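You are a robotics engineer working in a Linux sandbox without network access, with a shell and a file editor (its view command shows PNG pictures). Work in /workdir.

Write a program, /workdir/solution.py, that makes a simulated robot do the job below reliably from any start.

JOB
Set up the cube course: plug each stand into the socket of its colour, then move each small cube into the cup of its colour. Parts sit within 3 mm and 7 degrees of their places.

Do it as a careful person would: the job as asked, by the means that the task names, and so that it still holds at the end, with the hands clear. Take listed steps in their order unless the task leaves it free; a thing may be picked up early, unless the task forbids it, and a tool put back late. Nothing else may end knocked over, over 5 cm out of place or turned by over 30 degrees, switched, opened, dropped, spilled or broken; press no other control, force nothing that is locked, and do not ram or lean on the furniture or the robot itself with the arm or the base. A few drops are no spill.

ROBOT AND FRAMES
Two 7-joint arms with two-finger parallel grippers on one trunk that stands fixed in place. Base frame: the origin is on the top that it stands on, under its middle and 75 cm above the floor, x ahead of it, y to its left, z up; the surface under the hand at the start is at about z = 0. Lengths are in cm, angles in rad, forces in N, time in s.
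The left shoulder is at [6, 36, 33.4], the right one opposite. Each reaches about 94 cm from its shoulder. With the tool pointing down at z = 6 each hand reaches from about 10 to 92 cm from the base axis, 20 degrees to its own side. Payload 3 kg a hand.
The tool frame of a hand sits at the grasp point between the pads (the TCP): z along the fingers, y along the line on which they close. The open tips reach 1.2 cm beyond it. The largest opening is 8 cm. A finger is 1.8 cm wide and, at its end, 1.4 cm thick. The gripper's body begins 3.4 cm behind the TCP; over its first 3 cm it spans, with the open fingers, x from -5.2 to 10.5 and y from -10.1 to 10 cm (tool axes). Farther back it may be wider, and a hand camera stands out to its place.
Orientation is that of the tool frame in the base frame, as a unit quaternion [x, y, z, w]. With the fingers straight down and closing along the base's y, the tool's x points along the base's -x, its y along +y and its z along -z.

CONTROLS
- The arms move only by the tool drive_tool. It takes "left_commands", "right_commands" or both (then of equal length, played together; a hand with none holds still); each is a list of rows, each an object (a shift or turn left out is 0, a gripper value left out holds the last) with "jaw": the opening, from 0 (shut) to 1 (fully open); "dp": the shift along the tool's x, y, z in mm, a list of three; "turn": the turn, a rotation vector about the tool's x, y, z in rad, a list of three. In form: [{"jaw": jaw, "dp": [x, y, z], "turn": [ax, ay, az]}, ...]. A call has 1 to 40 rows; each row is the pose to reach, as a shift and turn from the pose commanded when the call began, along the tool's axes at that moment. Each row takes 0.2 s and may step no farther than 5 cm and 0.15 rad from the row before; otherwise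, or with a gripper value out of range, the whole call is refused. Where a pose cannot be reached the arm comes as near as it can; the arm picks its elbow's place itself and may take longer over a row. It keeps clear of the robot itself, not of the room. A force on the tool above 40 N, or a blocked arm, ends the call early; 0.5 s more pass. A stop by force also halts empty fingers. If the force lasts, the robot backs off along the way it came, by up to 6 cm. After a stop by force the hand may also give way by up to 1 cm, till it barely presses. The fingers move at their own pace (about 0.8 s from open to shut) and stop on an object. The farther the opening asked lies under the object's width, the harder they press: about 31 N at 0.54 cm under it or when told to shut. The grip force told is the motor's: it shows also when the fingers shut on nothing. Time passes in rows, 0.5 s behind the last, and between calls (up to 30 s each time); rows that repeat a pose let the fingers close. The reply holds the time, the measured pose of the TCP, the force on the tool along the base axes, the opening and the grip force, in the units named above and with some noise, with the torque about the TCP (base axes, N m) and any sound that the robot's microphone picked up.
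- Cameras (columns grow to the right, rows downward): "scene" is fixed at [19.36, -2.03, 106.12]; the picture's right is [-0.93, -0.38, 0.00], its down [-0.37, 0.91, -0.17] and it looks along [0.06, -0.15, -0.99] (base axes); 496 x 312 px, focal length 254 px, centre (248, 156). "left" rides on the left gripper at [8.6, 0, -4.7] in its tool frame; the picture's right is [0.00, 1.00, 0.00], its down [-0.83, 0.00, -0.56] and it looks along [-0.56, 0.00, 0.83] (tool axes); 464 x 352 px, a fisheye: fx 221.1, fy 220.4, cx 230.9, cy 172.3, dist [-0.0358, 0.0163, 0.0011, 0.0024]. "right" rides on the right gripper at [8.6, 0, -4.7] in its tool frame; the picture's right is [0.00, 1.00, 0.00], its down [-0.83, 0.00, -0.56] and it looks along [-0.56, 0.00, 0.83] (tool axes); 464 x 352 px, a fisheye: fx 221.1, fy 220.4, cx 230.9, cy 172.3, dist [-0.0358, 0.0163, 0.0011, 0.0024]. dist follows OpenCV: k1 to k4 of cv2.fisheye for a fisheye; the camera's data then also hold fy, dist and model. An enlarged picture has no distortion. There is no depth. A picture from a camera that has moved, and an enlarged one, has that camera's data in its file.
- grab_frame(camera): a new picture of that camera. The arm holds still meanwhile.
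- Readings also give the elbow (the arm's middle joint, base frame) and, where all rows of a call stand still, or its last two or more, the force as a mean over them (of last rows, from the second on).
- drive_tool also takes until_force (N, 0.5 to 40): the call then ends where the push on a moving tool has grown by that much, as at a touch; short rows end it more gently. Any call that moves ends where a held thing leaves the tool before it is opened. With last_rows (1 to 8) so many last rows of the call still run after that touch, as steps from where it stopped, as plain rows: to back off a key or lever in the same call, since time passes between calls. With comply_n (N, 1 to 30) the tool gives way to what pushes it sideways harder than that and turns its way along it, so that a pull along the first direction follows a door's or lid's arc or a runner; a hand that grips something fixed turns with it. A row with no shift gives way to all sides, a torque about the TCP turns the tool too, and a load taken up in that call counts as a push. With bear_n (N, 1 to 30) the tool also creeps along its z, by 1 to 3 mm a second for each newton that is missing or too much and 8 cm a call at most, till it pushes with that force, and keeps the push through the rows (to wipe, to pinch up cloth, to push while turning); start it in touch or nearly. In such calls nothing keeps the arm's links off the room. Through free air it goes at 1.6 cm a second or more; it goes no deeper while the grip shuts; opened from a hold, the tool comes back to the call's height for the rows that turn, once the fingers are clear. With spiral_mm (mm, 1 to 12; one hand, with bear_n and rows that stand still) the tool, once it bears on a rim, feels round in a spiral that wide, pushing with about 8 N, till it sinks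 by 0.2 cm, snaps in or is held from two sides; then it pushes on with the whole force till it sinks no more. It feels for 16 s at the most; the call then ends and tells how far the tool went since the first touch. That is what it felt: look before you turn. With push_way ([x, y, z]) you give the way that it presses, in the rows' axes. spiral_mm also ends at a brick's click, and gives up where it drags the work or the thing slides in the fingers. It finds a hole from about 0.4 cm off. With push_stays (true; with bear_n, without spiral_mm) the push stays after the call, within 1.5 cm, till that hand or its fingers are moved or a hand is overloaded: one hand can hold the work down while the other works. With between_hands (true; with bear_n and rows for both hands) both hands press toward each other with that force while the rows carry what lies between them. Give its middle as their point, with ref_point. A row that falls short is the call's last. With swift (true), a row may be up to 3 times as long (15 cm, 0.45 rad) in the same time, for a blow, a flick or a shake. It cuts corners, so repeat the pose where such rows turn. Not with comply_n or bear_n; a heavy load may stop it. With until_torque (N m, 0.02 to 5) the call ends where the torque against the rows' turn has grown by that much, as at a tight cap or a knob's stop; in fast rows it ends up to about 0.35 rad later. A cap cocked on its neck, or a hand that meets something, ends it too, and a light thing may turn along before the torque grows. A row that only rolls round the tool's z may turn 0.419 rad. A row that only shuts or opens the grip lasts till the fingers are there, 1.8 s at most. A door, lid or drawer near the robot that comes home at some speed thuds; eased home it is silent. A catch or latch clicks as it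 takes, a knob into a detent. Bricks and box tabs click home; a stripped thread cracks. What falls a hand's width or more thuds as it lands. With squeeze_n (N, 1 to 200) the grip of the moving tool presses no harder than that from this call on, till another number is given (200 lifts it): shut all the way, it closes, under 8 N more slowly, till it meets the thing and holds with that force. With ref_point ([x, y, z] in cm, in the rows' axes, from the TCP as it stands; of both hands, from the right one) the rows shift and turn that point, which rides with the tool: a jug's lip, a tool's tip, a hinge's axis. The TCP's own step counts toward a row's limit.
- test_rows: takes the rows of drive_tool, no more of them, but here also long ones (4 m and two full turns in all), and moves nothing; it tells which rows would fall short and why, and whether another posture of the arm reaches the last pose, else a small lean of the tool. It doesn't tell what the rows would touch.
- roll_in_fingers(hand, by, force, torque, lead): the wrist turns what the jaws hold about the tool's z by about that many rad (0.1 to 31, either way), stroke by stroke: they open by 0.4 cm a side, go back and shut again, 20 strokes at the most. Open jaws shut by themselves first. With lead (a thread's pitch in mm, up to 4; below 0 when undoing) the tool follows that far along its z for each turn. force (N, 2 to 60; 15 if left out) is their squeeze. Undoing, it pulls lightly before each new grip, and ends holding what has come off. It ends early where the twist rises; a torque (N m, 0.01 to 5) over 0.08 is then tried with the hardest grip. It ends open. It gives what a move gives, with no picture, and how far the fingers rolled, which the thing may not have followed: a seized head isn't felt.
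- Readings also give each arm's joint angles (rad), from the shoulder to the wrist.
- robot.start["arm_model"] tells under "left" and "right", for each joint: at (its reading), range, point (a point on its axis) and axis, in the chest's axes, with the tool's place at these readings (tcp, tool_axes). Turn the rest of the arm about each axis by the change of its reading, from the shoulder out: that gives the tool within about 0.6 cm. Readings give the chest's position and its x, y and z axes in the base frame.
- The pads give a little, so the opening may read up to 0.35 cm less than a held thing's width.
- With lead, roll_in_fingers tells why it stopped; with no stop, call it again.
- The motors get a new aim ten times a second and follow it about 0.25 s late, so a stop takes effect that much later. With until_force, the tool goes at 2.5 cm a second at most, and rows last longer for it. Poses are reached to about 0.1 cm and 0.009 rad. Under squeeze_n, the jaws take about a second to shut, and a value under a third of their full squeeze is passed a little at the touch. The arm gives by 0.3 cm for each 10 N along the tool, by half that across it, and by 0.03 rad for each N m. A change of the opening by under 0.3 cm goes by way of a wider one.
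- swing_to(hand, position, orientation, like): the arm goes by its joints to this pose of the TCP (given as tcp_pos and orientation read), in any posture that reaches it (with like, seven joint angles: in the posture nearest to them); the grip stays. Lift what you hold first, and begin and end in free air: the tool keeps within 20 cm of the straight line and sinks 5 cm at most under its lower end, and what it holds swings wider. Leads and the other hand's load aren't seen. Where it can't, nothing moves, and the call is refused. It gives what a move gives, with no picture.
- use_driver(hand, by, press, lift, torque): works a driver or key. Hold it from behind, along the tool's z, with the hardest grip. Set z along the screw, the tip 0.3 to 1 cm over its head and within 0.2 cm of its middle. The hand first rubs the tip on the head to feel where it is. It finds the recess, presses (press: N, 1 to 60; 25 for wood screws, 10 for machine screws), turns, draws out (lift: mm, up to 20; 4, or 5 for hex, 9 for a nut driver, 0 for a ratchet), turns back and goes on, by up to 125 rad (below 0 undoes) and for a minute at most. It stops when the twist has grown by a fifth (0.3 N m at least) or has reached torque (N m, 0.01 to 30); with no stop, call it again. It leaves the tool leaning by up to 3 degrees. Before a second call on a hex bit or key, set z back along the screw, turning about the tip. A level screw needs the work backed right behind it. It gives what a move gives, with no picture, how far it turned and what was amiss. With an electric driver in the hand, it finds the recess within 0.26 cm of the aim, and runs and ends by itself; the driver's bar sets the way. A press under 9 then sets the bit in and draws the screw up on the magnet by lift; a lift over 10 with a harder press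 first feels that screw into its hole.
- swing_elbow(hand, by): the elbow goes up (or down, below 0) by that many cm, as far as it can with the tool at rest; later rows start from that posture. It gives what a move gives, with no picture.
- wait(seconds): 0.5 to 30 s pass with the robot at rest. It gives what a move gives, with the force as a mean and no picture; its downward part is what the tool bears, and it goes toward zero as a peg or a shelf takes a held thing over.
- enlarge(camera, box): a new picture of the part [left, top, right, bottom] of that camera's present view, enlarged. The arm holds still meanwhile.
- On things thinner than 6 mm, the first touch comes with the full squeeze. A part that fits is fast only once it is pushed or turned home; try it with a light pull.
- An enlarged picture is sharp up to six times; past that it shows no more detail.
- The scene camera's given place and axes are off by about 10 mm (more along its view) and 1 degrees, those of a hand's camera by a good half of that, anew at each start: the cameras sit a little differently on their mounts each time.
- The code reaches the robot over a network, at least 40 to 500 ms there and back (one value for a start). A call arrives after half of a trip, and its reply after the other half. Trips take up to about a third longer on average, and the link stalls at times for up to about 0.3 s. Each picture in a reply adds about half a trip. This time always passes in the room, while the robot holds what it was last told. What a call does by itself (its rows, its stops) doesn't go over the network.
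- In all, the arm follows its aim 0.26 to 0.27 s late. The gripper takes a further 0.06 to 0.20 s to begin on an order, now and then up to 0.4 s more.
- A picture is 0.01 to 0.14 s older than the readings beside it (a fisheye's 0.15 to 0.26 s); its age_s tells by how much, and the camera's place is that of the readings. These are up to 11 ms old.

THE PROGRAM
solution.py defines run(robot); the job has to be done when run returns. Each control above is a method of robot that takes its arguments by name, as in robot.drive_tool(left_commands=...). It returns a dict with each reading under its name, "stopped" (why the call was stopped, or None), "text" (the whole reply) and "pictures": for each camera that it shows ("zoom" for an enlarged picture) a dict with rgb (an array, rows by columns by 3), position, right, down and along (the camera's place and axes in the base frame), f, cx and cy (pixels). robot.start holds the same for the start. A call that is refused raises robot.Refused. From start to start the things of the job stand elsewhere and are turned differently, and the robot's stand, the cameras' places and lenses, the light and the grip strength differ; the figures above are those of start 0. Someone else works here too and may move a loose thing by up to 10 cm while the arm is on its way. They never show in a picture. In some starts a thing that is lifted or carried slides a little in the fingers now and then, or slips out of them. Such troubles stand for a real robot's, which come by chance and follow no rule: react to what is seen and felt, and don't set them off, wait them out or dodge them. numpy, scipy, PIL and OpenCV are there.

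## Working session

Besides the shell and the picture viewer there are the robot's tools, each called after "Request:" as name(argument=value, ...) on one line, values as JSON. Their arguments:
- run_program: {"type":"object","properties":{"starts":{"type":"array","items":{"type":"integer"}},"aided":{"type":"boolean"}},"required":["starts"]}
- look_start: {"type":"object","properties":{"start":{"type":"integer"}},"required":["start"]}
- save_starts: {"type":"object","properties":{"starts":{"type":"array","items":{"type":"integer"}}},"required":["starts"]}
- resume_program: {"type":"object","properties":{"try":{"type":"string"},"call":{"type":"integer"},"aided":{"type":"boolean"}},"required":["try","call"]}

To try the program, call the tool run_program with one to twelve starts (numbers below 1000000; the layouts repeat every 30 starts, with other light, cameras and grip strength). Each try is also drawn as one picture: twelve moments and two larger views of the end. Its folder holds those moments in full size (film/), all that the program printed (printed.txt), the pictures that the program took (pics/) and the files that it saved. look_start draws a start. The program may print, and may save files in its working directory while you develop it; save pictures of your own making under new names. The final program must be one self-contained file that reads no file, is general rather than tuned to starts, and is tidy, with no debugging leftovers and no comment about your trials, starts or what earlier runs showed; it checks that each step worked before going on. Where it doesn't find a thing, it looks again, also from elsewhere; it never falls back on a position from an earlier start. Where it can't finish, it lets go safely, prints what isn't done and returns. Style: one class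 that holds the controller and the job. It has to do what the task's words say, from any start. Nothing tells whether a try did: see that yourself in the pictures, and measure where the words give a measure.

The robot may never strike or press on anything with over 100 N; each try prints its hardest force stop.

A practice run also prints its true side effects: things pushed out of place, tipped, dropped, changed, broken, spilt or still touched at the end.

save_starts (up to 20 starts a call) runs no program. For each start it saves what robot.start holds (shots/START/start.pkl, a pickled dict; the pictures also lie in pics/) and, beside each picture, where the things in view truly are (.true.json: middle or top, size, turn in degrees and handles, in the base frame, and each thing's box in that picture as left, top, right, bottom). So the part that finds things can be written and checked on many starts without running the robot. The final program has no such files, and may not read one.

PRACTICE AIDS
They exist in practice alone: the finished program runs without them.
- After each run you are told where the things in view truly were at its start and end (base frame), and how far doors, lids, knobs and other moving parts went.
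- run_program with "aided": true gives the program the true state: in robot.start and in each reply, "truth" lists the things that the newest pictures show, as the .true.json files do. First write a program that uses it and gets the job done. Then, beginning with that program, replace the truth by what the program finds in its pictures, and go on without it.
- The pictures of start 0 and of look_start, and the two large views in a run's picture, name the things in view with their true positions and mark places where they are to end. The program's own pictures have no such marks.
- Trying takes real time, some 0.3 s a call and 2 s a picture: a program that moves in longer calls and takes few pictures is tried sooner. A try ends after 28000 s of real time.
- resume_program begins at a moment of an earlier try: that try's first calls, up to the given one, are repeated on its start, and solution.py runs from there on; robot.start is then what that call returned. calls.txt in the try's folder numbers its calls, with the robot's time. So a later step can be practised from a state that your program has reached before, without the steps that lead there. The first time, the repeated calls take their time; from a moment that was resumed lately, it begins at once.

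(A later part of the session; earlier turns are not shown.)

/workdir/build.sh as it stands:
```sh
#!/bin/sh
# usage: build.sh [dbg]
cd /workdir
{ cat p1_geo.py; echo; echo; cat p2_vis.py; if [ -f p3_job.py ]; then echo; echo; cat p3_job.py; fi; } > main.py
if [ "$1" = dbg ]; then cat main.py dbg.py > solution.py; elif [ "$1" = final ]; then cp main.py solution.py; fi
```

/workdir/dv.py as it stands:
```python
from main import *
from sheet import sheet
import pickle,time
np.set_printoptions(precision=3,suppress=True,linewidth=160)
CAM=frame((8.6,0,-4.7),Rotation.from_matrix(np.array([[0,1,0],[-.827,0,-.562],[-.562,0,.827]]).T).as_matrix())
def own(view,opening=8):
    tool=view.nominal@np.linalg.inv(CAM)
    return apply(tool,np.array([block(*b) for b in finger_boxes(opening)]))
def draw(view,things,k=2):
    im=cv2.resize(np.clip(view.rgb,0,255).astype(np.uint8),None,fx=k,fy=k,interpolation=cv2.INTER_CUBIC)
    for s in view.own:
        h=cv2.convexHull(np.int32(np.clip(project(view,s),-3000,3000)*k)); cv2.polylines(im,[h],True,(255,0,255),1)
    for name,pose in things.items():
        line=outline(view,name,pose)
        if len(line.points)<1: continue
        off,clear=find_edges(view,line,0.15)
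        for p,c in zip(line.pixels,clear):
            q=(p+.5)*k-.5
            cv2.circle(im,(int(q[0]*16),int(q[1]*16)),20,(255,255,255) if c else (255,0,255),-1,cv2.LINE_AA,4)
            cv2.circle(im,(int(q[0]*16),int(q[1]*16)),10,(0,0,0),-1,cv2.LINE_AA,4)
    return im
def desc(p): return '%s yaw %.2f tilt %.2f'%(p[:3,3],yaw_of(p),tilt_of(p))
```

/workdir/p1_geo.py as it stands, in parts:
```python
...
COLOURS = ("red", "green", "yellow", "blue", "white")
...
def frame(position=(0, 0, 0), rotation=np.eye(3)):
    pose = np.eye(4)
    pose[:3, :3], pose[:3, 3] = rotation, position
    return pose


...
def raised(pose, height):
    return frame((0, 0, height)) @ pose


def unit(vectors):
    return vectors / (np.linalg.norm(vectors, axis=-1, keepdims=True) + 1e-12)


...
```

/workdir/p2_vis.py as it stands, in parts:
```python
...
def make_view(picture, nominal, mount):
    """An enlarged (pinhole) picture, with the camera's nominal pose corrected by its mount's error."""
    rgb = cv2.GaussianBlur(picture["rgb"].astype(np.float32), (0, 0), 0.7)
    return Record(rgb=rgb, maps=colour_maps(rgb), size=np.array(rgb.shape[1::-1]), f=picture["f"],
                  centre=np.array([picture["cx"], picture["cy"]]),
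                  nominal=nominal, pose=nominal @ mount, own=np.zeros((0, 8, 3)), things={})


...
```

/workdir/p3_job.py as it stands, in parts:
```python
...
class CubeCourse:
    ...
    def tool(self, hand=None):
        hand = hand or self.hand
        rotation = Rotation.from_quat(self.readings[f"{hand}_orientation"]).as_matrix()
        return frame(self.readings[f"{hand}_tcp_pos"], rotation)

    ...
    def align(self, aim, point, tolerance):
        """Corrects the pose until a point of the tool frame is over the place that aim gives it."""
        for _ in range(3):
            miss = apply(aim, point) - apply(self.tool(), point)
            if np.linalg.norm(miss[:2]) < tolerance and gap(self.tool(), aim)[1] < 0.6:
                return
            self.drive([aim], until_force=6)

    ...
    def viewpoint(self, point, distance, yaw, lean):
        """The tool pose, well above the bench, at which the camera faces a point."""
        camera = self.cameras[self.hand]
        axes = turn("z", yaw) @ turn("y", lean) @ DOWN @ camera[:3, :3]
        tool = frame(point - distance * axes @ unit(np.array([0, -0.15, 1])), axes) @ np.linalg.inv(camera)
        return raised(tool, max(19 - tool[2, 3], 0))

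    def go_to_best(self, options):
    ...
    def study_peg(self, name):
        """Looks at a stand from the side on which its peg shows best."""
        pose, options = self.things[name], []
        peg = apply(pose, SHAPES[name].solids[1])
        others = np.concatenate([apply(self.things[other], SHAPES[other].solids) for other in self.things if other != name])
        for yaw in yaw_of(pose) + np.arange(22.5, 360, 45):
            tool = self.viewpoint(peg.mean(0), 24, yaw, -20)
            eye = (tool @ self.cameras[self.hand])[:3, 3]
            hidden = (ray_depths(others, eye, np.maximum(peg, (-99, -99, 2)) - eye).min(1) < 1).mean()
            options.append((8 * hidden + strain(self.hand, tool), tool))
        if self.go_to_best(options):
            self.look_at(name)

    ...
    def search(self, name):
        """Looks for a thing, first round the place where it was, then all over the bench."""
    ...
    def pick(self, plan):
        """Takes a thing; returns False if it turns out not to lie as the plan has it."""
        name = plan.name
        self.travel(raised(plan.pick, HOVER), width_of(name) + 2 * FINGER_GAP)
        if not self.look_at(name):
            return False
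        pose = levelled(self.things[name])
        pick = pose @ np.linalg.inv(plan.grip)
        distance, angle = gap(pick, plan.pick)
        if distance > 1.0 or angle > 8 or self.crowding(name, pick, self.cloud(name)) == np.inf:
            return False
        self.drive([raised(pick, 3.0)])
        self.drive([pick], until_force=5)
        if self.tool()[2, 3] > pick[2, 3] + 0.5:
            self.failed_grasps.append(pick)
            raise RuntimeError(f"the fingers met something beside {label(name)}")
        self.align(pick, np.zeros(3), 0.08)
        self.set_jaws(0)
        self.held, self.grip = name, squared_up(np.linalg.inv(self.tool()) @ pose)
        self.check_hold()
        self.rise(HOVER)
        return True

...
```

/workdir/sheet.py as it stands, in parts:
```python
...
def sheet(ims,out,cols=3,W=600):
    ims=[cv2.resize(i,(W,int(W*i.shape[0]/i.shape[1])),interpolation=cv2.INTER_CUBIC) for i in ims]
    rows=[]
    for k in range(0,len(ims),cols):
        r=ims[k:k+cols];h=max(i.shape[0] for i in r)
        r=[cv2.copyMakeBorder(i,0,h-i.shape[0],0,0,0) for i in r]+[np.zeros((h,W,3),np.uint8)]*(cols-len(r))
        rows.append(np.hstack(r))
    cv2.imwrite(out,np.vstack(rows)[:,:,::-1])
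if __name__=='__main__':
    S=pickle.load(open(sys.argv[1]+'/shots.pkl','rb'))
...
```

View /workdir/runs/012_start0/film.png

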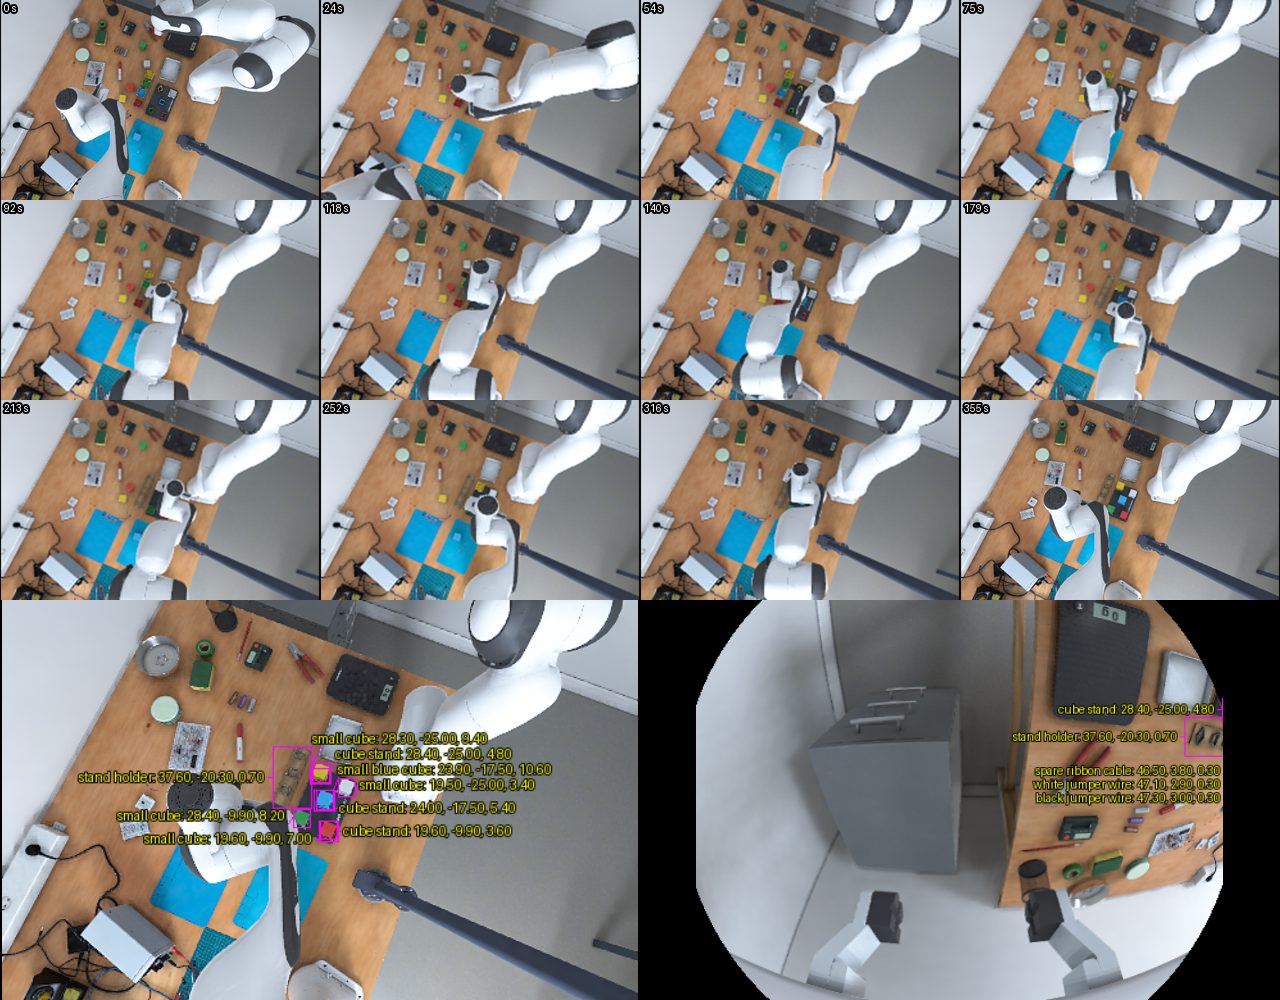

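```bash
cd /workdir && cp main.py main_v1.py && ls runs/012_start0 && grep -E "track|grip |locate|STOP|<choose|test:|SOUND" runs/012_start0/log.txt | cut -c1-200; sed -n '/>move bs/,/>move ys/p' runs/012_start0/log.txt | grep '#' | cut -c1-150
```

```text
calls.txt
film
film.png
log.txt
pics
printed.txt
solution.py
views.pkl
 locate bs [4, 5, 9, 10] ev 0.97 [ 37.49 -17.14   8.85] y0.9 t0.5 0.4s
 locate ys [4, 5, 9, 10] ev 0.81 [ 37.64 -29.94   7.69] y91.3 t0.6 1.4s
 locate gs [4, 5, 9, 10] ev 0.82 [ 37.59 -23.54   6.4 ] y-88.9 t0.3 0.6s
 locate rs [4, 5, 9, 10] ev 0.96 [ 37.43 -10.78   5.19] y1.6 t0.2 0.5s
 locate wc [4, 5, 9, 10] ev 1.05 [ 42.97 -37.41   3.93] y21.2 t0.1 0.8s
 locate rc [4, 5, 9, 10] ev 1.15 [ 46.81 -18.51   3.75] y68.3 t0.3 0.4s
 locate gc [4, 5, 9, 10] ev 1.17 [ 50.77 -48.92   3.88] y-5.5 t0.3 0.4s
 locate yc [4, 5, 9, 10] ev 1.10 [48.2  -9.92  3.81] y15.2 t0.3 0.4s
 locate bc [4, 5, 9, 10] ev 0.50 [29.78  8.71  4.43] y1.8 t0.1 0.3s
 <choose plan(left c0.1 drop0.00 grip[ 0.    0.   -0.35] pick [ 37.49 -17.14   8.5 ] y-89.1 t0.5 place [ 24.   -17.49   9.27] y-89.8 t0.0)
  track bs  [ 37.51 -17.11   8.99] y1.1 t0.2 moved [0.02 0.03 0.14] 0.7 score 0.86/1.00 
  grip [-0.   -0.02 -0.39] change [-0.01 -0.02  0.  ] [ 0.02  0.32 -0.12] score 0.90/0.82  | base [-0.03 -0.01 -0.  ] 0.02 score 0.87/0.93
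   #53 drive t91 {'until_force': 8} [ 23.96 -17.5    9.2 ] y-89.9 t0.3 F [0.9, 0.4, 0.2] w 4.7 j3 0.14 STOP stopped in row 2 (left hand): the force on the tool changed by as much as was asked; the c 
   track bs  [ 23.96 -17.5    9.6 ] y0.7 t0.5 moved [-0.01 -0.01 -0.02] 0.7 score 0.96/0.72 
  track ys  [ 37.6  -29.91   7.74] y91.1 t0.1 moved [-0.04  0.03  0.05] 0.7 score 0.88/1.00 [ 0.85 -0.85]
 <choose plan(left c0.4 drop0.00 grip[ 0.   -0.   -0.35] pick [ 37.6  -29.91   7.39] y-88.9 t0.1 place [ 28.43 -25.07   8.07] y-179.8 t0.0)
  track ys  [ 37.67 -29.91   7.77] y91.0 t0.2 moved [0.07 0.   0.04] 0.3 score 0.98/1.00 [ 0.13 -0.13]
  grip [-0.05 -0.02 -0.29] change [-0.02 -0.02  0.03] [ 0.27 -0.36 -0.11] score 0.96/0.84 [ 0.51 -0.51] | base [-0.01 -0.03 -0.01] 0.06 score 0.83/0.62
   #75 drive t125 {'until_force': 8} [ 28.38 -25.1    8.07] y180.0 t0.9 F [-0.7, 0.5, 0.7] w 4.68 j3 0.35 STOP stopped in row 2 (left hand): the force on the tool changed by as much as was asked; the 
   track ys  [ 28.41 -25.02   8.36] y0.5 t0.5 moved [-0.02  0.07 -0.06] 0.5 score 0.99/0.87 [0. 0.]
  track gs  [ 37.56 -23.56   6.55] y-88.8 t0.1 moved [-0.03 -0.02  0.14] 0.4 score 0.90/1.00 [ 0.52  0.18 -0.47 -0.22]
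 <choose plan(left c0.5 drop0.00 grip[ 0.    0.   -0.35] pick [ 37.56 -23.56   6.2 ] y-178.8 t0.1 place [28.37 -9.87  6.87] y-89.8 t0.0)
  track gs  [ 37.56 -23.46   6.59] y-89.2 t0.5 moved [-0.    0.09  0.05] 0.7 score 0.89/1.00 [ 0.21 -0.04 -0.02 -0.15]
  grip [ 0.07 -0.01 -0.34] change [ 0.01 -0.01  0.02] [ 0.03  0.24 -0.22] score 0.94/0.83 [ 0.37  0.19  0.06 -0.62] | base [-0.01 -0.01 -0.  ] 0.09 score 0.89/0.56
   #95 drive t157 {'until_force': 8} [28.42 -9.95  6.85] y-89.8 t0.3 F [0.4, -0.2, 0.5] w 4.67 j3 0.13 STOP stopped in row 2 (left hand): the force on the tool changed by as much as was asked; the c 
   track gs  [28.43 -9.86  7.18] y0.3 t0.1 moved [ 0.07  0.02 -0.05] 0.1 score 1.00/0.81 [ 0. -0.  0. -0.]
  track rs  [ 37.41 -10.78   5.31] y1.6 t0.8 moved [-0.01  0.    0.12] 0.9 score 0.82/1.00 [ 0.06 -0.06]
 <choose plan(left c0.6 drop0.00 grip[-0.7   0.   -0.35] pick [ 37.4  -10.08   4.96] y-88.4 t0.8 place [19.57 -9.2   5.67] y-89.8 t0.0)
  track rs  [ 37.41 -10.71   5.35] y1.2 t1.0 moved [0.   0.07 0.04] 0.5 score 0.88/1.00 [-0.06  0.06]
  grip [-0.77 -0.01 -0.3 ] change [-0.01 -0.01 -0.  ] [ -0.27   0.05 -90.14] score 0.97/0.81 [ 0.63 -0.63] | base [ 0.02  0.05 -0.  ] 0.09 score 0.91/0.42
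  grip [-0.79 -0.02 -0.29] change [-0.02 -0.01  0.02] [-0.1  -0.22  0.12] score 0.95/0.76 [ 0.67 -0.67] | base [ 0.04  0.02 -0.  ] 0.36 score 0.85/0.64
   #119 drive t192 {'until_force': 8} [18.78 -9.91  5.65] y0.5 t0.4 F [0.3, -0.9, 1.0] w 4.67 j3 0.00 STOP stopped in row 2 (left hand): the force on the tool changed by as much as was asked; the c 
   track rs  [19.57 -9.9   5.93] y-179.7 t0.7 moved [ 0.    0.01 -0.09] 0.8 score 0.96/0.95 [0. 0.]
 <choose plan(left c3.6 drop0.00 grip[-0.69  0.    0.47] pick [ 42.7  -36.7    4.28] y-68.8 t10.0 place [ 19.62 -24.34   5.77] y-89.8 t10.0)
  track wc  [ 42.92 -37.34   3.99] y22.3 t0.2 moved [-0.05  0.08  0.05] 1.2 score 1.00/1.00 
  grip [-0.78 -0.03  0.53] change [-0.03 -0.03  0.02] [-0.1  -0.37 -0.1 ] score 0.86/0.77  | base [-0.05  0.01  0.  ] 0.18 score 0.88/0.28
   track wc  [ 19.5  -25.02   5.45] y0.8 t0.3 moved [-0.09  0.08  0.02] 0.5 score 0.93/0.64 
 <choose plan(left c0.1 drop0.00 grip[ 0.   -0.   -0.55] pick [ 46.81 -18.51   3.2 ] y-111.7 t0.3 place [19.57 -9.9   8.38] y-89.7 t0.0)
  track rc  [ 46.75 -18.57   3.89] y68.2 t0.1 moved [-0.06 -0.06  0.14] 0.3 score 1.00/1.00 
  grip [ 0.04 -0.02 -0.53] change [ 0.08 -0.02 -0.02] [ 0.04 -0.03 -0.28] score 0.97/0.70  | base [-0.01  0.05  0.  ] 0.14 score 0.89/0.63
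   #156 drive t246 {'until_force': 8} [19.64 -9.92  8.39] y-89.8 t0.0 F [0.3, 0.1, 0.4] w 3.98 j3 0.36 STOP stopped in row 2 (left hand): the force on the tool changed by as much as was asked; the c 
   track rc  [19.62 -9.84  8.97] y90.5 t0.1 moved [0.05 0.01 0.04] 0.1 score 0.98/0.61 
 <choose plan(right c1.6 drop0.00 grip[-0.    0.   -0.55] pick [ 50.77 -48.92   3.33] y-5.5 t0.3 place [28.43 -9.86  9.63] y90.3 t0.0)
  track gc  [ 50.68 -48.77   3.88] y-5.4 t0.5 moved [-0.09  0.15  0.  ] 0.2 score 1.00/1.00 
  grip [ 0.07  0.1  -0.6 ] change [ 0.    0.1  -0.06] [ 0.05  0.09 -0.19] score 0.92/0.89  | base [-0.07 -0.09 -0.01] 0.23 score 0.96/0.81
   #179 drive t282 {'until_force': 8} [28.49 -9.91  9.52] y90.2 t0.4 F [0.5, 0.2, 1.0] w 3.95 j3 0.45 STOP stopped in row 2 (right hand): the force on the tool changed by as much as was asked; the  
   track gc  [28.4  -9.92 10.11] y90.3 t0.4 moved [ 0.04  0.02 -0.06] 0.4 score 0.99/0.62 
 <choose plan(left c1.6 drop0.00 grip[ 0.    0.   -0.55] pick [48.2  -9.92  3.26] y-74.8 t0.3 place [ 28.41 -25.02  10.81] y-89.5 t0.0)
  track yc  [48.19 -9.99  3.88] y15.1 t0.4 moved [-0.   -0.07  0.07] 0.6 score 1.00/1.00 
  grip [-0.05 -0.   -0.71] change [-0.01 -0.   -0.07] [-0.   -0.34 -0.03] score 0.97/0.69  | base [-0.04 -0.01  0.01] 0.03 score 0.90/0.70
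   track yc  [ 28.32 -25.02  11.33] y0.8 t0.2 moved [-0.05  0.01 -0.04] 0.3 score 0.98/0.63 
 <choose plan(left c0.1 drop0.00 grip[ 0.    0.   -0.55] pick [29.78  8.71  3.88] y-88.2 t0.1 place [ 23.96 -17.5   12.05] y-89.3 t0.0)
  track bc  [29.86  8.72  4.22] y1.6 t0.3 moved [ 0.09  0.02 -0.21] 0.4 score 0.97/1.00 
  grip [-0.09 -0.02 -0.46] change [-0.13 -0.02  0.13] [-0.08  0.17 -0.28] score 0.99/0.69  | base [-0.02  0.04  0.  ] 0.06 score 0.88/0.54
   #216 drive t339 {'until_force': 8} [ 23.91 -17.41  12.09] y-89.8 t0.3 F [-0.8, 0.6, 0.9] w 3.92 j3 0.15 STOP stopped in row 2 (left hand): the force on the tool changed by as much as was asked; the
   track bc  [ 23.94 -17.5   12.53] y0.7 t0.2 moved [-0.   -0.04 -0.07] 0.2 score 0.98/0.61 
  #39 drive t73  [ 37.5  -17.04  14.44] y-88.9 t0.7 F [-0.7, -0.2, -0.2] w 5.98 j3 0.09  
  #40 LOOK view11 f316
  #41 drive t75  [ 37.5  -17.14  11.69] y-88.9 t0.3 F [-0.4, 0.4, 0.5] w 5.98 j3 0.10  
  #42 drive t78 {'until_force': 5} [ 37.55 -17.03   8.62] y-88.9 t0.5 F [0.9, 0.5, -0.6] w 5.98 j3 0.10  
  #43 drive t78 {'until_force': 6} [ 37.47 -17.19   8.65] y-88.9 t0.4 F [-0.2, 0.1, 0.0] w 5.98 j3 0.09  
  #44 drive t80 {'until_force': 6} [ 37.62 -17.13   8.64] y-88.9 t0.2 F [-0.9, 0.1, -0.4] w 5.98 j3 0.10  
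  #45 drive t81 {'until_force': 6} [ 37.43 -17.13   8.6 ] y-88.9 t0.2 F [0.0, -0.1, 0.2] w 5.98 j3 0.10  
  #46 drive t82  [ 37.44 -17.13   8.6 ] y-88.9 t0.2 F [0.6, 0.1, 0.0] w 4.7 j3 0.10  
  #47 drive t84  [ 37.35 -17.19  14.6 ] y-88.9 t0.1 F [-0.4, 0.1, 0.3] w 4.7 j3 0.12  
   #49 drive t86  [ 24.11 -17.56  15.31] y-89.6 t0.2 F [-0.3, 0.1, -0.3] w 4.7 j3 0.19  
  #50 LOOK view12 f239
   #51 drive t88  [ 24.02 -17.36  12.15] y-90.1 t0.9 F [0.3, 0.6, -0.4] w 4.7 j3 0.15  
   #52 drive t89 {'until_force': 5} [ 24.01 -17.55  11.13] y-90.2 t0.3 F [0.0, 1.2, -0.3] w 4.7 j3 0.14  
   #53 drive t91 {'until_force': 8} [ 23.96 -17.5    9.2 ] y-89.9 t0.3 F [0.9, 0.4, 0.2] w 4.7 j3 0.14 STOP stopped in row 2 (left hand): the force on
   #54 drive t92  [ 23.96 -17.5    9.19] y-90.0 t0.3 F [0.2, 0.0, 0.1] w 6.0 j3 0.14  
   #55 drive t93  [ 23.91 -17.5   15.17] y-90.0 t0.3 F [-0.4, -1.0, 0.3] w 6.0 j3 0.17  
   #56 LOOK view13 f310
```

```bash
cd /workdir
cat > vv.py <<'EOF'
from dv import *
import sys,glob
def load(run):
    return pickle.load(open(glob.glob(f'/workdir/runs/*{run}')[-1]+'/views.pkl','rb'))
def mk(d,which='after'):
    pic={**d['pic'],'rgb':cv2.imdecode(d['pic']['rgb'],1)}
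    v=make_view(pic,d['nominal'],np.linalg.inv(d['nominal'])@d['pose']); v.own=d['own']; v.things=dict(d[which]); return v
if __name__=='__main__':
    V=load(sys.argv[1]); ims=[]
    for a in sys.argv[2:]:
        i,*c=a.split(':'); v=mk(V[int(i)]); im=draw(v,v.things); cv2.putText(im,i,(5,40),0,1.4,(255,0,255),3); ims.append(im)
        for k in c: ims.append(np.dstack([np.uint8(255*v.maps[...,[x[0] for x in COLOURS].index(k)])]*3))
    n=len(ims); sheet(ims,'v/s.png',min(n,3) if n!=4 else 2,640 if n<=6 else 500)
EOF
cat sheet.py; grep -n -A6 ">study_peg rs" runs/012_start0/log.txt | cut -c1-150; grep LOOK runs/012_start0/log.txt | sed -n 22,26p; python vv.py 012_start0 22:r 23:r 24:r
```

```text
import sys,pickle,numpy as np,cv2
def sheet(ims,out,cols=3,W=600):
    ims=[cv2.resize(i,(W,int(W*i.shape[0]/i.shape[1])),interpolation=cv2.INTER_CUBIC) for i in ims]
    rows=[]
    for k in range(0,len(ims),cols):
        r=ims[k:k+cols];h=max(i.shape[0] for i in r)
        r=[cv2.copyMakeBorder(i,0,h-i.shape[0],0,0,0) for i in r]+[np.zeros((h,W,3),np.uint8)]*(cols-len(r))
        rows.append(np.hstack(r))
    cv2.imwrite(out,np.vstack(rows)[:,:,::-1])
if __name__=='__main__':
    S=pickle.load(open(sys.argv[1]+'/shots.pkl','rb'))
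    idx=eval(sys.argv[2]) if len(sys.argv)>2 else range(len(S))
    sheet([S[i][2]['rgb'] for i in idx],'v/s.png',int(sys.argv[3]) if len(sys.argv)>3 else 3,int(sys.argv[4]) if len(sys.argv)>4 else 600)
136: >study_peg rs
137-  #100 drive t164  [40.16 -3.76 19.02] y-110.8 t20.1 F [-1.1, 0.2, 0.0] w 7.98 j3 0.30  
138-  #101 LOOK view22 f481
139-  track rs  [ 37.41 -10.78   5.31] y1.6 t0.8 moved [-0.01  0.    0.12] 0.9 score 0.82/1.00 [ 0.06 -0.06]
140- >choose <generator object cheapest at 
141- <choose plan(left c0.6 drop0.00 grip[-0.7   0.   -0.35] pick [ 37.4  -10.08   4.96] y-88.4 t0.8 place [19.57 -9.2   5.67] y-89.8 t0.0)
142- >pick plan(left c0.6 drop0.00 grip[-0.7   0.   -0.35] pick [ 37.4  -10.08   4.96] y-88.4 t0.8 place [19.57 -9.2   5.67] y-89.8 t0.0)
   #98 LOOK view21 f292
  #101 LOOK view22 f481
  #104 LOOK view23 f285
  #112 LOOK view24 f189
  #115 LOOK view25 f189
```

View /workdir/v/s.png

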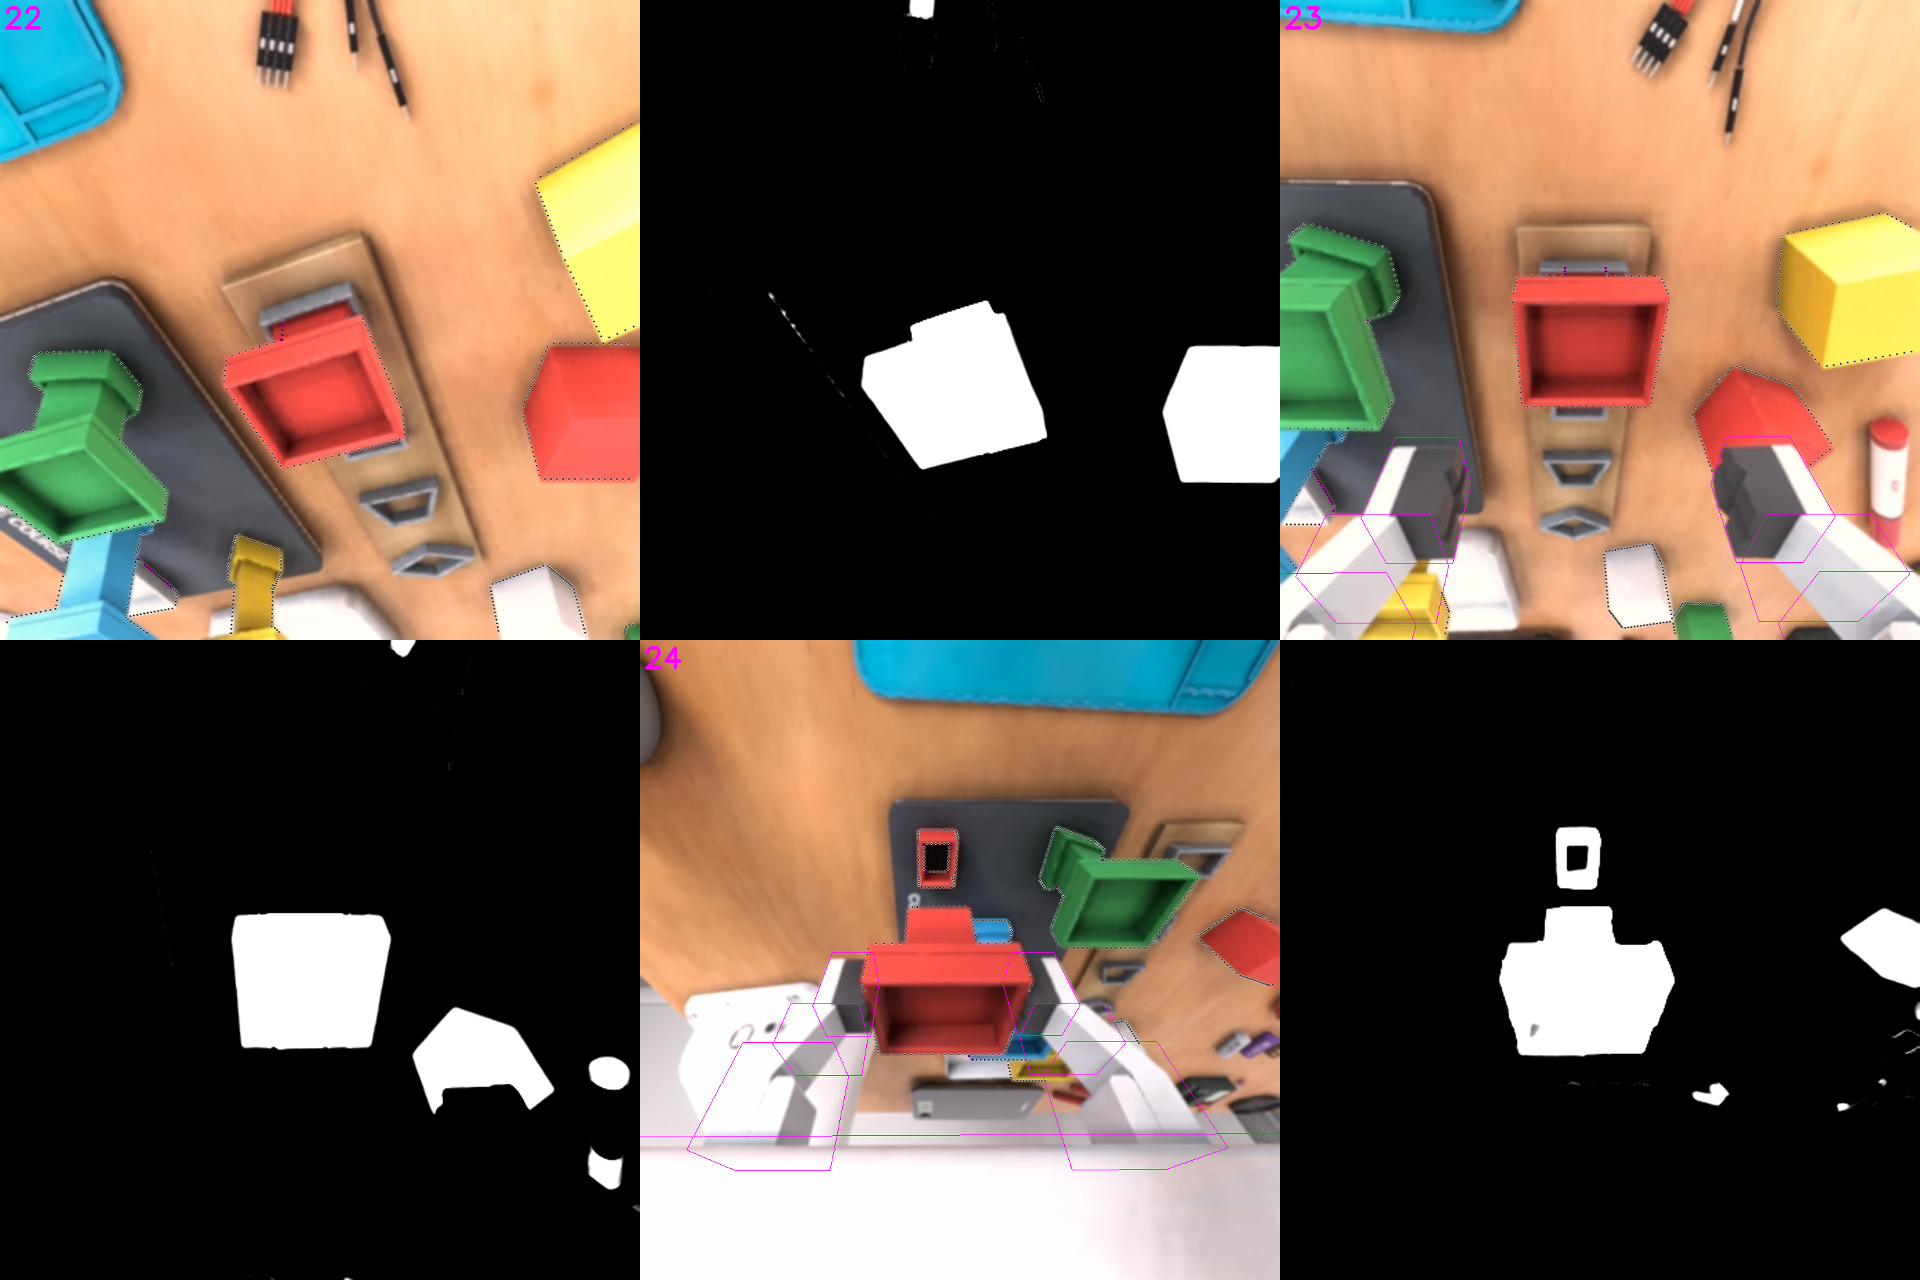

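```bash
cd /workdir && python - <<'EOF'
s=open('p3_job.py').read()
s=s.replace('''        tool = frame(point - distance * axes @ unit(np.array([0, -0.15, 1])), axes) @ np.linalg.inv(camera)
        return raised(tool, max(19 - tool[2, 3], 0))
''','''        sight, tool = axes @ unit(np.array([0, -0.15, 1])), frame(point, axes) @ np.linalg.inv(camera)
        return frame(-sight * max(distance, (tool[2, 3] - 17.5) / sight[2])) @ tool
''')
s=s.replace("self.viewpoint(peg.mean(0), 24, yaw, -20)","self.viewpoint(peg.mean(0), 22, yaw, -29)")
s=s.replace("self.align(pick, np.zeros(3), 0.08)","self.align(pick, np.zeros(3), 0.12)")
open('p3_job.py','w').write(s)
EOF
./build.sh dbg; cat > lg.sh <<'EOF'
#!/bin/sh
# digest of a run's log: only the unusual
for r in "$@"; do d=$(ls -d /workdir/runs/*$r | tail -1); echo "== $d"; python - $d <<'PY'
import sys,re
cur=''
for l in open(sys.argv[1]+'/log.txt'):
    t=l.strip()
    if t.startswith('>move'): cur=t.split()[1]
    show=any(k in t for k in ('!!','LOST','>search','>resting','<pick False','<lower False','SOUND','Traceback','Error','<choose None'))
    m=re.search(r'score (\d\.\d\d)',t)
    if m and min(map(float,re.findall(r'score (\d\.\d\d)',t)))<0.72: show=True
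    if 'STOP' in t and 'as much as was asked' not in t: show=True
    if t.startswith('grip'):
        n=[float(x) for x in re.findall(r'-?\d+\.\d*',t.split('change')[1].split('score')[0])]
        show|=max(map(abs,n[:3]))>0.25 or max(map(abs,n[3:]))>3
    if t.startswith('locate') and float(t.split('ev ')[1].split()[0])<0.4: show=True
    if t.startswith('<choose plan') and float(t.split(' c')[1].split()[0])>3.5: show=True
    if show: print(cur,t[:190])
print('tests short:',sum('test:' in l for l in open(sys.argv[1]+'/log.txt')))
PY
done
EOF
chmod +x lg.sh; ./lg.sh 012_start0
```

```text
== /workdir/runs/012_start0
rs grip [-0.77 -0.01 -0.3 ] change [-0.01 -0.01 -0.  ] [ -0.27   0.05 -90.14] score 0.97/0.81 [ 0.63 -0.63] | base [ 0.02  0.05 -0.  ] 0.09 score 0.91/0.42
wc <choose plan(left c3.6 drop0.00 grip[-0.69  0.    0.47] pick [ 42.7  -36.7    4.28] y-68.8 t10.0 place [ 19.62 -24.34   5.77] y-89.8 t10.0)
tests short: 0
```

Request:
run_program(starts=[6,8,11,1])

```text
start 6: the program ran to its end; ended at 735 s after 382 calls; force stops 0; side effects: none; picture: runs/013_start6/film.png
truly, at the start (base frame, cm): small cube middle [53.4, -55.8, 2.0], turned -59.0 degrees; cube stand middle [34.8, -13.6, 1.7], turned 91.0 degrees; small cube middle [45.3, -50.6, 2.0], turned 80.0 degrees; cube stand middle [39.7, -21.7, 4.8], turned -89.0 degrees; small blue cube middle [23.5, -0.1, 2.2], turned -138.0 degrees; cube stand middle [39.8, -28.1, 3.6], turned -179.0 degrees; small cube middle [51.2, -12.1, 2.0], turned -167.0 degrees; cube stand middle [39.9, -34.5, 4.2], turned 1.0 degrees; small cube middle [50.4, -43.1, 2.0], turned -28.0 degrees; four-way jumper socket middle [55.7, -0.5, 0.3], turned -10.0 degrees; white jumper wire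 middle [47.1, -2.1, 0.3]; black jumper wire middle [47.3, -2.0, 0.3]; spare ribbon cable middle [46.5, -1.2, 0.3]; jumper pin middle [42.3, -8.9, 0.1], turned -86.0 degrees; four-way jumper plug middle [39.5, -7.0, 0.1], turned -121.0 degrees; far silicone mat middle [52.8, 12.4, 0.2], turned -91.0 degrees
truly, at the end (base frame, cm): small cube middle [50.7, -10.9, 2.0], turned 1.0 degrees; cube stand middle [19.6, -14.9, 3.6], turned 90.0 degrees; small cube middle [19.5, -15.0, 7.0], turned 180.0 degrees; cube stand middle [24.0, -22.5, 5.4], turned -90.0 degrees; small blue cube middle [24.1, -22.4, 10.6], turned -90.0 degrees; cube stand middle [28.4, -14.9, 4.2], turned -90.0 degrees; small cube middle [28.4, -14.9, 8.2], turned 180.0 degrees; cube stand middle [28.4, -30.1, 4.8], turned -90.0 degrees; small cube middle [28.5, -30.1, 9.4], turned -90.0 degrees; jumper pin middle [41.6, -7.4, 0.1], turned -101.0 degrees; four-way jumper plug middle [39.5, -7.0, 0.1], turned -121.0 degrees; jumper pin middle [42.3, -8.9, 0.1], turned -86.0 degrees; white jumper wire middle [47.1, -2.1, 0.3]; spare ribbon cable middle [46.5, -1.2, 0.3]; black jumper wire middle [47.3, -2.0, 0.3]; jumper socket middle [55.6, -2.3, 0.4], turned -34.0 degrees
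truly, parts that move: coarse current knob turns from 0 (shut) to 270 (open) degrees: 27 at the start, 27 to 27 on the way, 27 at the end; coarse voltage knob turns from 0 (shut) to 270 (open) degrees: 40.5 at the start, 40.5 to 40.5 on the way, 40.5 at the end; fine current knob turns from 0 (shut) to 270 (open) degrees: 185 at the start, 185 to 185 on the way, 185 at the end; fine voltage knob turns from 0 (shut) to 270 (open) degrees: 94.5 at the start, 94.5 to 94.5 on the way, 94.5 at the end; parts scale tare button slides from 0 (shut) to 2 (open) mm: -0 at the start, -0 to -0 on the way, -0 at the end; test key slides from 0 (shut) to 2 (open) mm: -0 at the start, -0 to -0 on the way, -0 at the end; tester contact slides from 0 (shut) to 3 (open) mm: -0 at the start, -0 to -0 on the way, -0 at the end
Not done: the white cube is not in its place.
t 735 real 1161 cpu 196 views 73 attempts [1, 1, 1, 1, 9, 1, 1, 1, 1]

start 8: the program ran to its end; ended at 739 s after 420 calls; force stops 0; side effects: none; picture: runs/013_start8/film.png
truly, at the start (base frame, cm): small cube middle [51.8, -18.1, 2.0], turned 137.0 degrees; cube stand middle [36.2, -13.5, 3.0], turned 0.0 degrees; small cube middle [51.0, -44.1, 2.0], turned -63.0 degrees; cube stand middle [36.2, -19.9, 4.8], turned -90.0 degrees; small blue cube middle [33.9, -2.6, 2.3], turned -173.0 degrees; cube stand middle [36.2, -26.3, 3.6], turned 180.0 degrees; small cube middle [50.3, -52.6, 2.0], turned -2.0 degrees; cube stand middle [36.1, -32.7, 4.2], turned 0.0 degrees; small cube middle [43.7, -36.5, 2.0], turned 7.0 degrees; cube tray middle [27.0, -45.0, 1.0], turned -86.0 degrees; four-way jumper socket middle [55.7, -0.5, 0.3], turned -10.0 degrees; white jumper wire middle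 [47.1, -2.1, 0.3]; black jumper wire middle [47.3, -2.0, 0.3]; spare ribbon cable middle [46.5, -1.2, 0.3]; jumper pin middle [42.3, -8.9, 0.1], turned -86.0 degrees; link wire middle [70.2, -14.9, 1.7]
truly, at the end (base frame, cm): small cube middle [62.7, -9.5, 2.0], turned 180.0 degrees; cube stand middle [19.6, -14.8, 3.6], turned 90.0 degrees; small cube middle [19.7, -14.8, 7.0], turned -1.0 degrees; cube stand middle [24.0, -22.5, 5.4], turned -90.0 degrees; small blue cube middle [23.9, -22.4, 10.6], turned 180.0 degrees; cube stand middle [28.5, -14.9, 4.2], turned -90.0 degrees; small cube middle [28.5, -14.9, 8.2], turned 90.0 degrees; cube stand middle [28.4, -30.1, 4.8], turned -90.0 degrees; small cube middle [28.4, -30.0, 9.4], turned 0.0 degrees; four-way jumper plug middle [39.5, -7.0, 0.1], turned -121.0 degrees; jumper pin middle [42.3, -8.9, 0.1], turned -86.0 degrees; white jumper wire middle [47.1, -2.1, 0.3]; spare ribbon cable middle [46.5, -1.2, 0.3]; black jumper wire middle [47.3, -2.0, 0.3]; jumper socket middle [55.6, -2.3, 0.4], turned -34.0 degrees; four-way jumper socket middle [55.7, -0.5, 0.3], turned -10.0 degrees
truly, parts that move: coarse current knob turns from 0 (shut) to 270 (open) degrees: 27 at the start, 27 to 27 on the way, 27 at the end; fine current knob turns from 0 (shut) to 270 (open) degrees: 185 at the start, 185 to 185 on the way, 185 at the end; fine voltage knob turns from 0 (shut) to 270 (open) degrees: 94.5 at the start, 94.5 to 94.5 on the way, 94.5 at the end; parts scale tare button slides from 0 (shut) to 2 (open) mm: -0 at the start, -0 to -0 on the way, -0 at the end; test key slides from 0 (shut) to 2 (open) mm: -0 at the start, -0 to -0 on the way, -0 at the end; power supply switch turns from -12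 (shut) to 12 (open) degrees: 12 at the start, 12 to 12 on the way, 12 at the end
Not done: the white cube is not in its place.
t 739 real 1219 cpu 217 views 81 attempts [2, 2, 1, 1, 9, 1, 1, 1, 1]

start 11: the program ran to its end; ended at 438 s after 239 calls; force stops 0; side effects: none; picture: runs/013_start11/film.png
truly, at the start (base frame, cm): small cube middle [52.8, -47.0, 2.0], turned 1.0 degrees; cube stand middle [35.6, -2.3, 2.0], turned 80.0 degrees; small cube middle [48.1, -18.2, 2.0], turned -160.0 degrees; cube stand middle [37.9, -17.0, 4.8], turned -88.0 degrees; small blue cube middle [33.6, 4.3, 2.2], turned -171.0 degrees; cube stand middle [38.1, -23.4, 3.6], turned -178.0 degrees; small cube middle [41.5, -44.8, 2.0], turned -61.0 degrees; cube stand middle [38.2, -29.8, 4.2], turned 2.0 degrees; small cube middle [48.7, -33.5, 2.0], turned -163.0 degrees; four-way jumper socket middle [55.7, 4.5, 0.3], turned -10.0 degrees; link wire middle [70.2, -9.9, 1.7]; black jumper wire middle [47.3, 3.0, 0.3]; white jumper wire middle [47.1, 2.9, 0.3]; spare ribbon cable middle [46.5, 3.8, 0.3]; pliers middle [49.7, -62.7, 0.8], turned -30.0 degrees; mini breadboard middle [78.1, 4.5, 0.7], turned -99.0 degrees
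truly, at the end (base frame, cm): small cube middle [19.6, -25.1, 3.4], turned 90.0 degrees; cube stand middle [19.6, -9.9, 3.6], turned -90.0 degrees; small cube middle [19.6, -9.9, 7.0], turned -180.0 degrees; cube stand middle [24.0, -17.5, 5.4], turned -90.0 degrees; small blue cube middle [24.0, -17.5, 10.6], turned -180.0 degrees; cube stand middle [28.4, -9.9, 4.2], turned -90.0 degrees; small cube middle [28.5, -9.9, 8.2], turned 0.0 degrees; cube stand middle [28.4, -25.1, 4.8], turned -90.0 degrees; small cube middle [28.5, -25.1, 9.4], turned -179.0 degrees; jumper pin middle [42.3, -3.9, 0.1], turned -86.0 degrees; jumper pin middle [41.6, -2.4, 0.1], turned -101.0 degrees; four-way jumper plug middle [39.5, -2.0, 0.1], turned -121.0 degrees; white jumper wire middle [47.1, 2.9, 0.3]; black jumper wire middle [47.3, 3.0, 0.3]; spare ribbon cable middle [46.5, 3.8, 0.3]; stand holder middle [38.0, -20.2, 0.7], turned -88.0 degrees
truly, parts that move: fine current knob turns from 0 (shut) to 270 (open) degrees: 185 at the start, 185 to 185 on the way, 185 at the end; test key slides from 0 (shut) to 2 (open) mm: -0 at the start, -0 to -0 on the way, -0 at the end; parts scale tare button slides from 0 (shut) to 2 (open) mm: -0 at the start, -0 to -0 on the way, -0 at the end
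t 438 real 626 cpu 37 views 46 attempts [1, 1, 1, 1, 2, 1, 1, 1, 1]

start 1: the program ran to its end; ended at 855 s after 421 calls; force stops 0; side effects: none; picture: runs/013_start1/film.png
truly, at the start (base frame, cm): small cube middle [48.9, -42.8, 2.0], turned 135.0 degrees; cube stand middle [41.7, -22.4, 3.0], turned 152.0 degrees; small cube middle [40.1, -53.9, 2.0], turned 119.0 degrees; cube stand middle [33.1, -12.3, 4.2], turned 7.0 degrees; small blue cube middle [25.3, 3.2, 2.2], turned -125.0 degrees; cube stand middle [40.3, -32.2, 3.6], turned -178.0 degrees; small cube middle [52.0, -22.9, 2.0], turned -51.0 degrees; cube stand middle [40.5, -38.6, 4.2], turned 2.0 degrees; small cube middle [47.6, -57.3, 2.0], turned 103.0 degrees; four-way jumper socket middle [55.7, -5.5, 0.3], turned -10.0 degrees; spare ribbon cable middle [46.5, -6.2, 0.3]; white jumper wire middle [47.1, -7.1, 0.3]; black jumper wire middle [47.3, -7.0, 0.3]; cube tray middle [27.0, -50.0, 1.0], turned -86.0 degrees; far silicone mat middle [52.8, 7.4, 0.2], turned -91.0 degrees; four-way jumper plug middle [39.5, -12.0, 0.1], turned -121.0 degrees
truly, at the end (base frame, cm): small cube middle [52.3, 4.1, 2.2], turned 180.0 degrees; cube stand middle [19.6, -19.9, 3.6], turned 90.0 degrees; small cube middle [19.6, -19.8, 7.0], turned 180.0 degrees; cube stand middle [24.0, -27.5, 5.4], turned -90.0 degrees; small blue cube middle [24.1, -27.4, 10.6], turned -90.0 degrees; cube stand middle [28.4, -19.9, 4.2], turned -90.0 degrees; small cube middle [28.4, -19.8, 8.2], turned 0.0 degrees; cube stand middle [28.5, -35.1, 4.8], turned -90.0 degrees; small cube middle [28.5, -35.0, 9.4], turned 90.0 degrees; spare ribbon cable middle [46.5, -6.2, 0.3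]; white jumper wire middle [47.1, -7.1, 0.3]; black jumper wire middle [47.3, -7.0, 0.3]; four-way jumper plug middle [39.5, -12.0, 0.1], turned -121.0 degrees; jumper socket middle [55.6, -7.3, 0.4], turned -34.0 degrees; four-way jumper socket middle [55.7, -5.5, 0.3], turned -10.0 degrees; jumper socket middle [56.2, -6.5, 0.3], turned -20.0 degrees
truly, parts that move: coarse current knob turns from 0 (shut) to 270 (open) degrees: 27 at the start, 27 to 27 on the way, 27 at the end; coarse voltage knob turns from 0 (shut) to 270 (open) degrees: 40.5 at the start, 40.5 to 40.5 on the way, 40.5 at the end; fine current knob turns from 0 (shut) to 270 (open) degrees: 185 at the start, 185 to 185 on the way, 185 at the end; parts scale tare button slides from 0 (shut) to 2 (open) mm: -0 at the start, -0 to -0 on the way, -0 at the end; test key slides from 0 (shut) to 2 (open) mm: -0 at the start, -0 to -0 on the way, -0 at the end
Not done: the white cube is not in its place.
t 855 real 1336 cpu 205 views 83 attempts [1, 1, 1, 1, 9, 1, 1, 1, 1]
```

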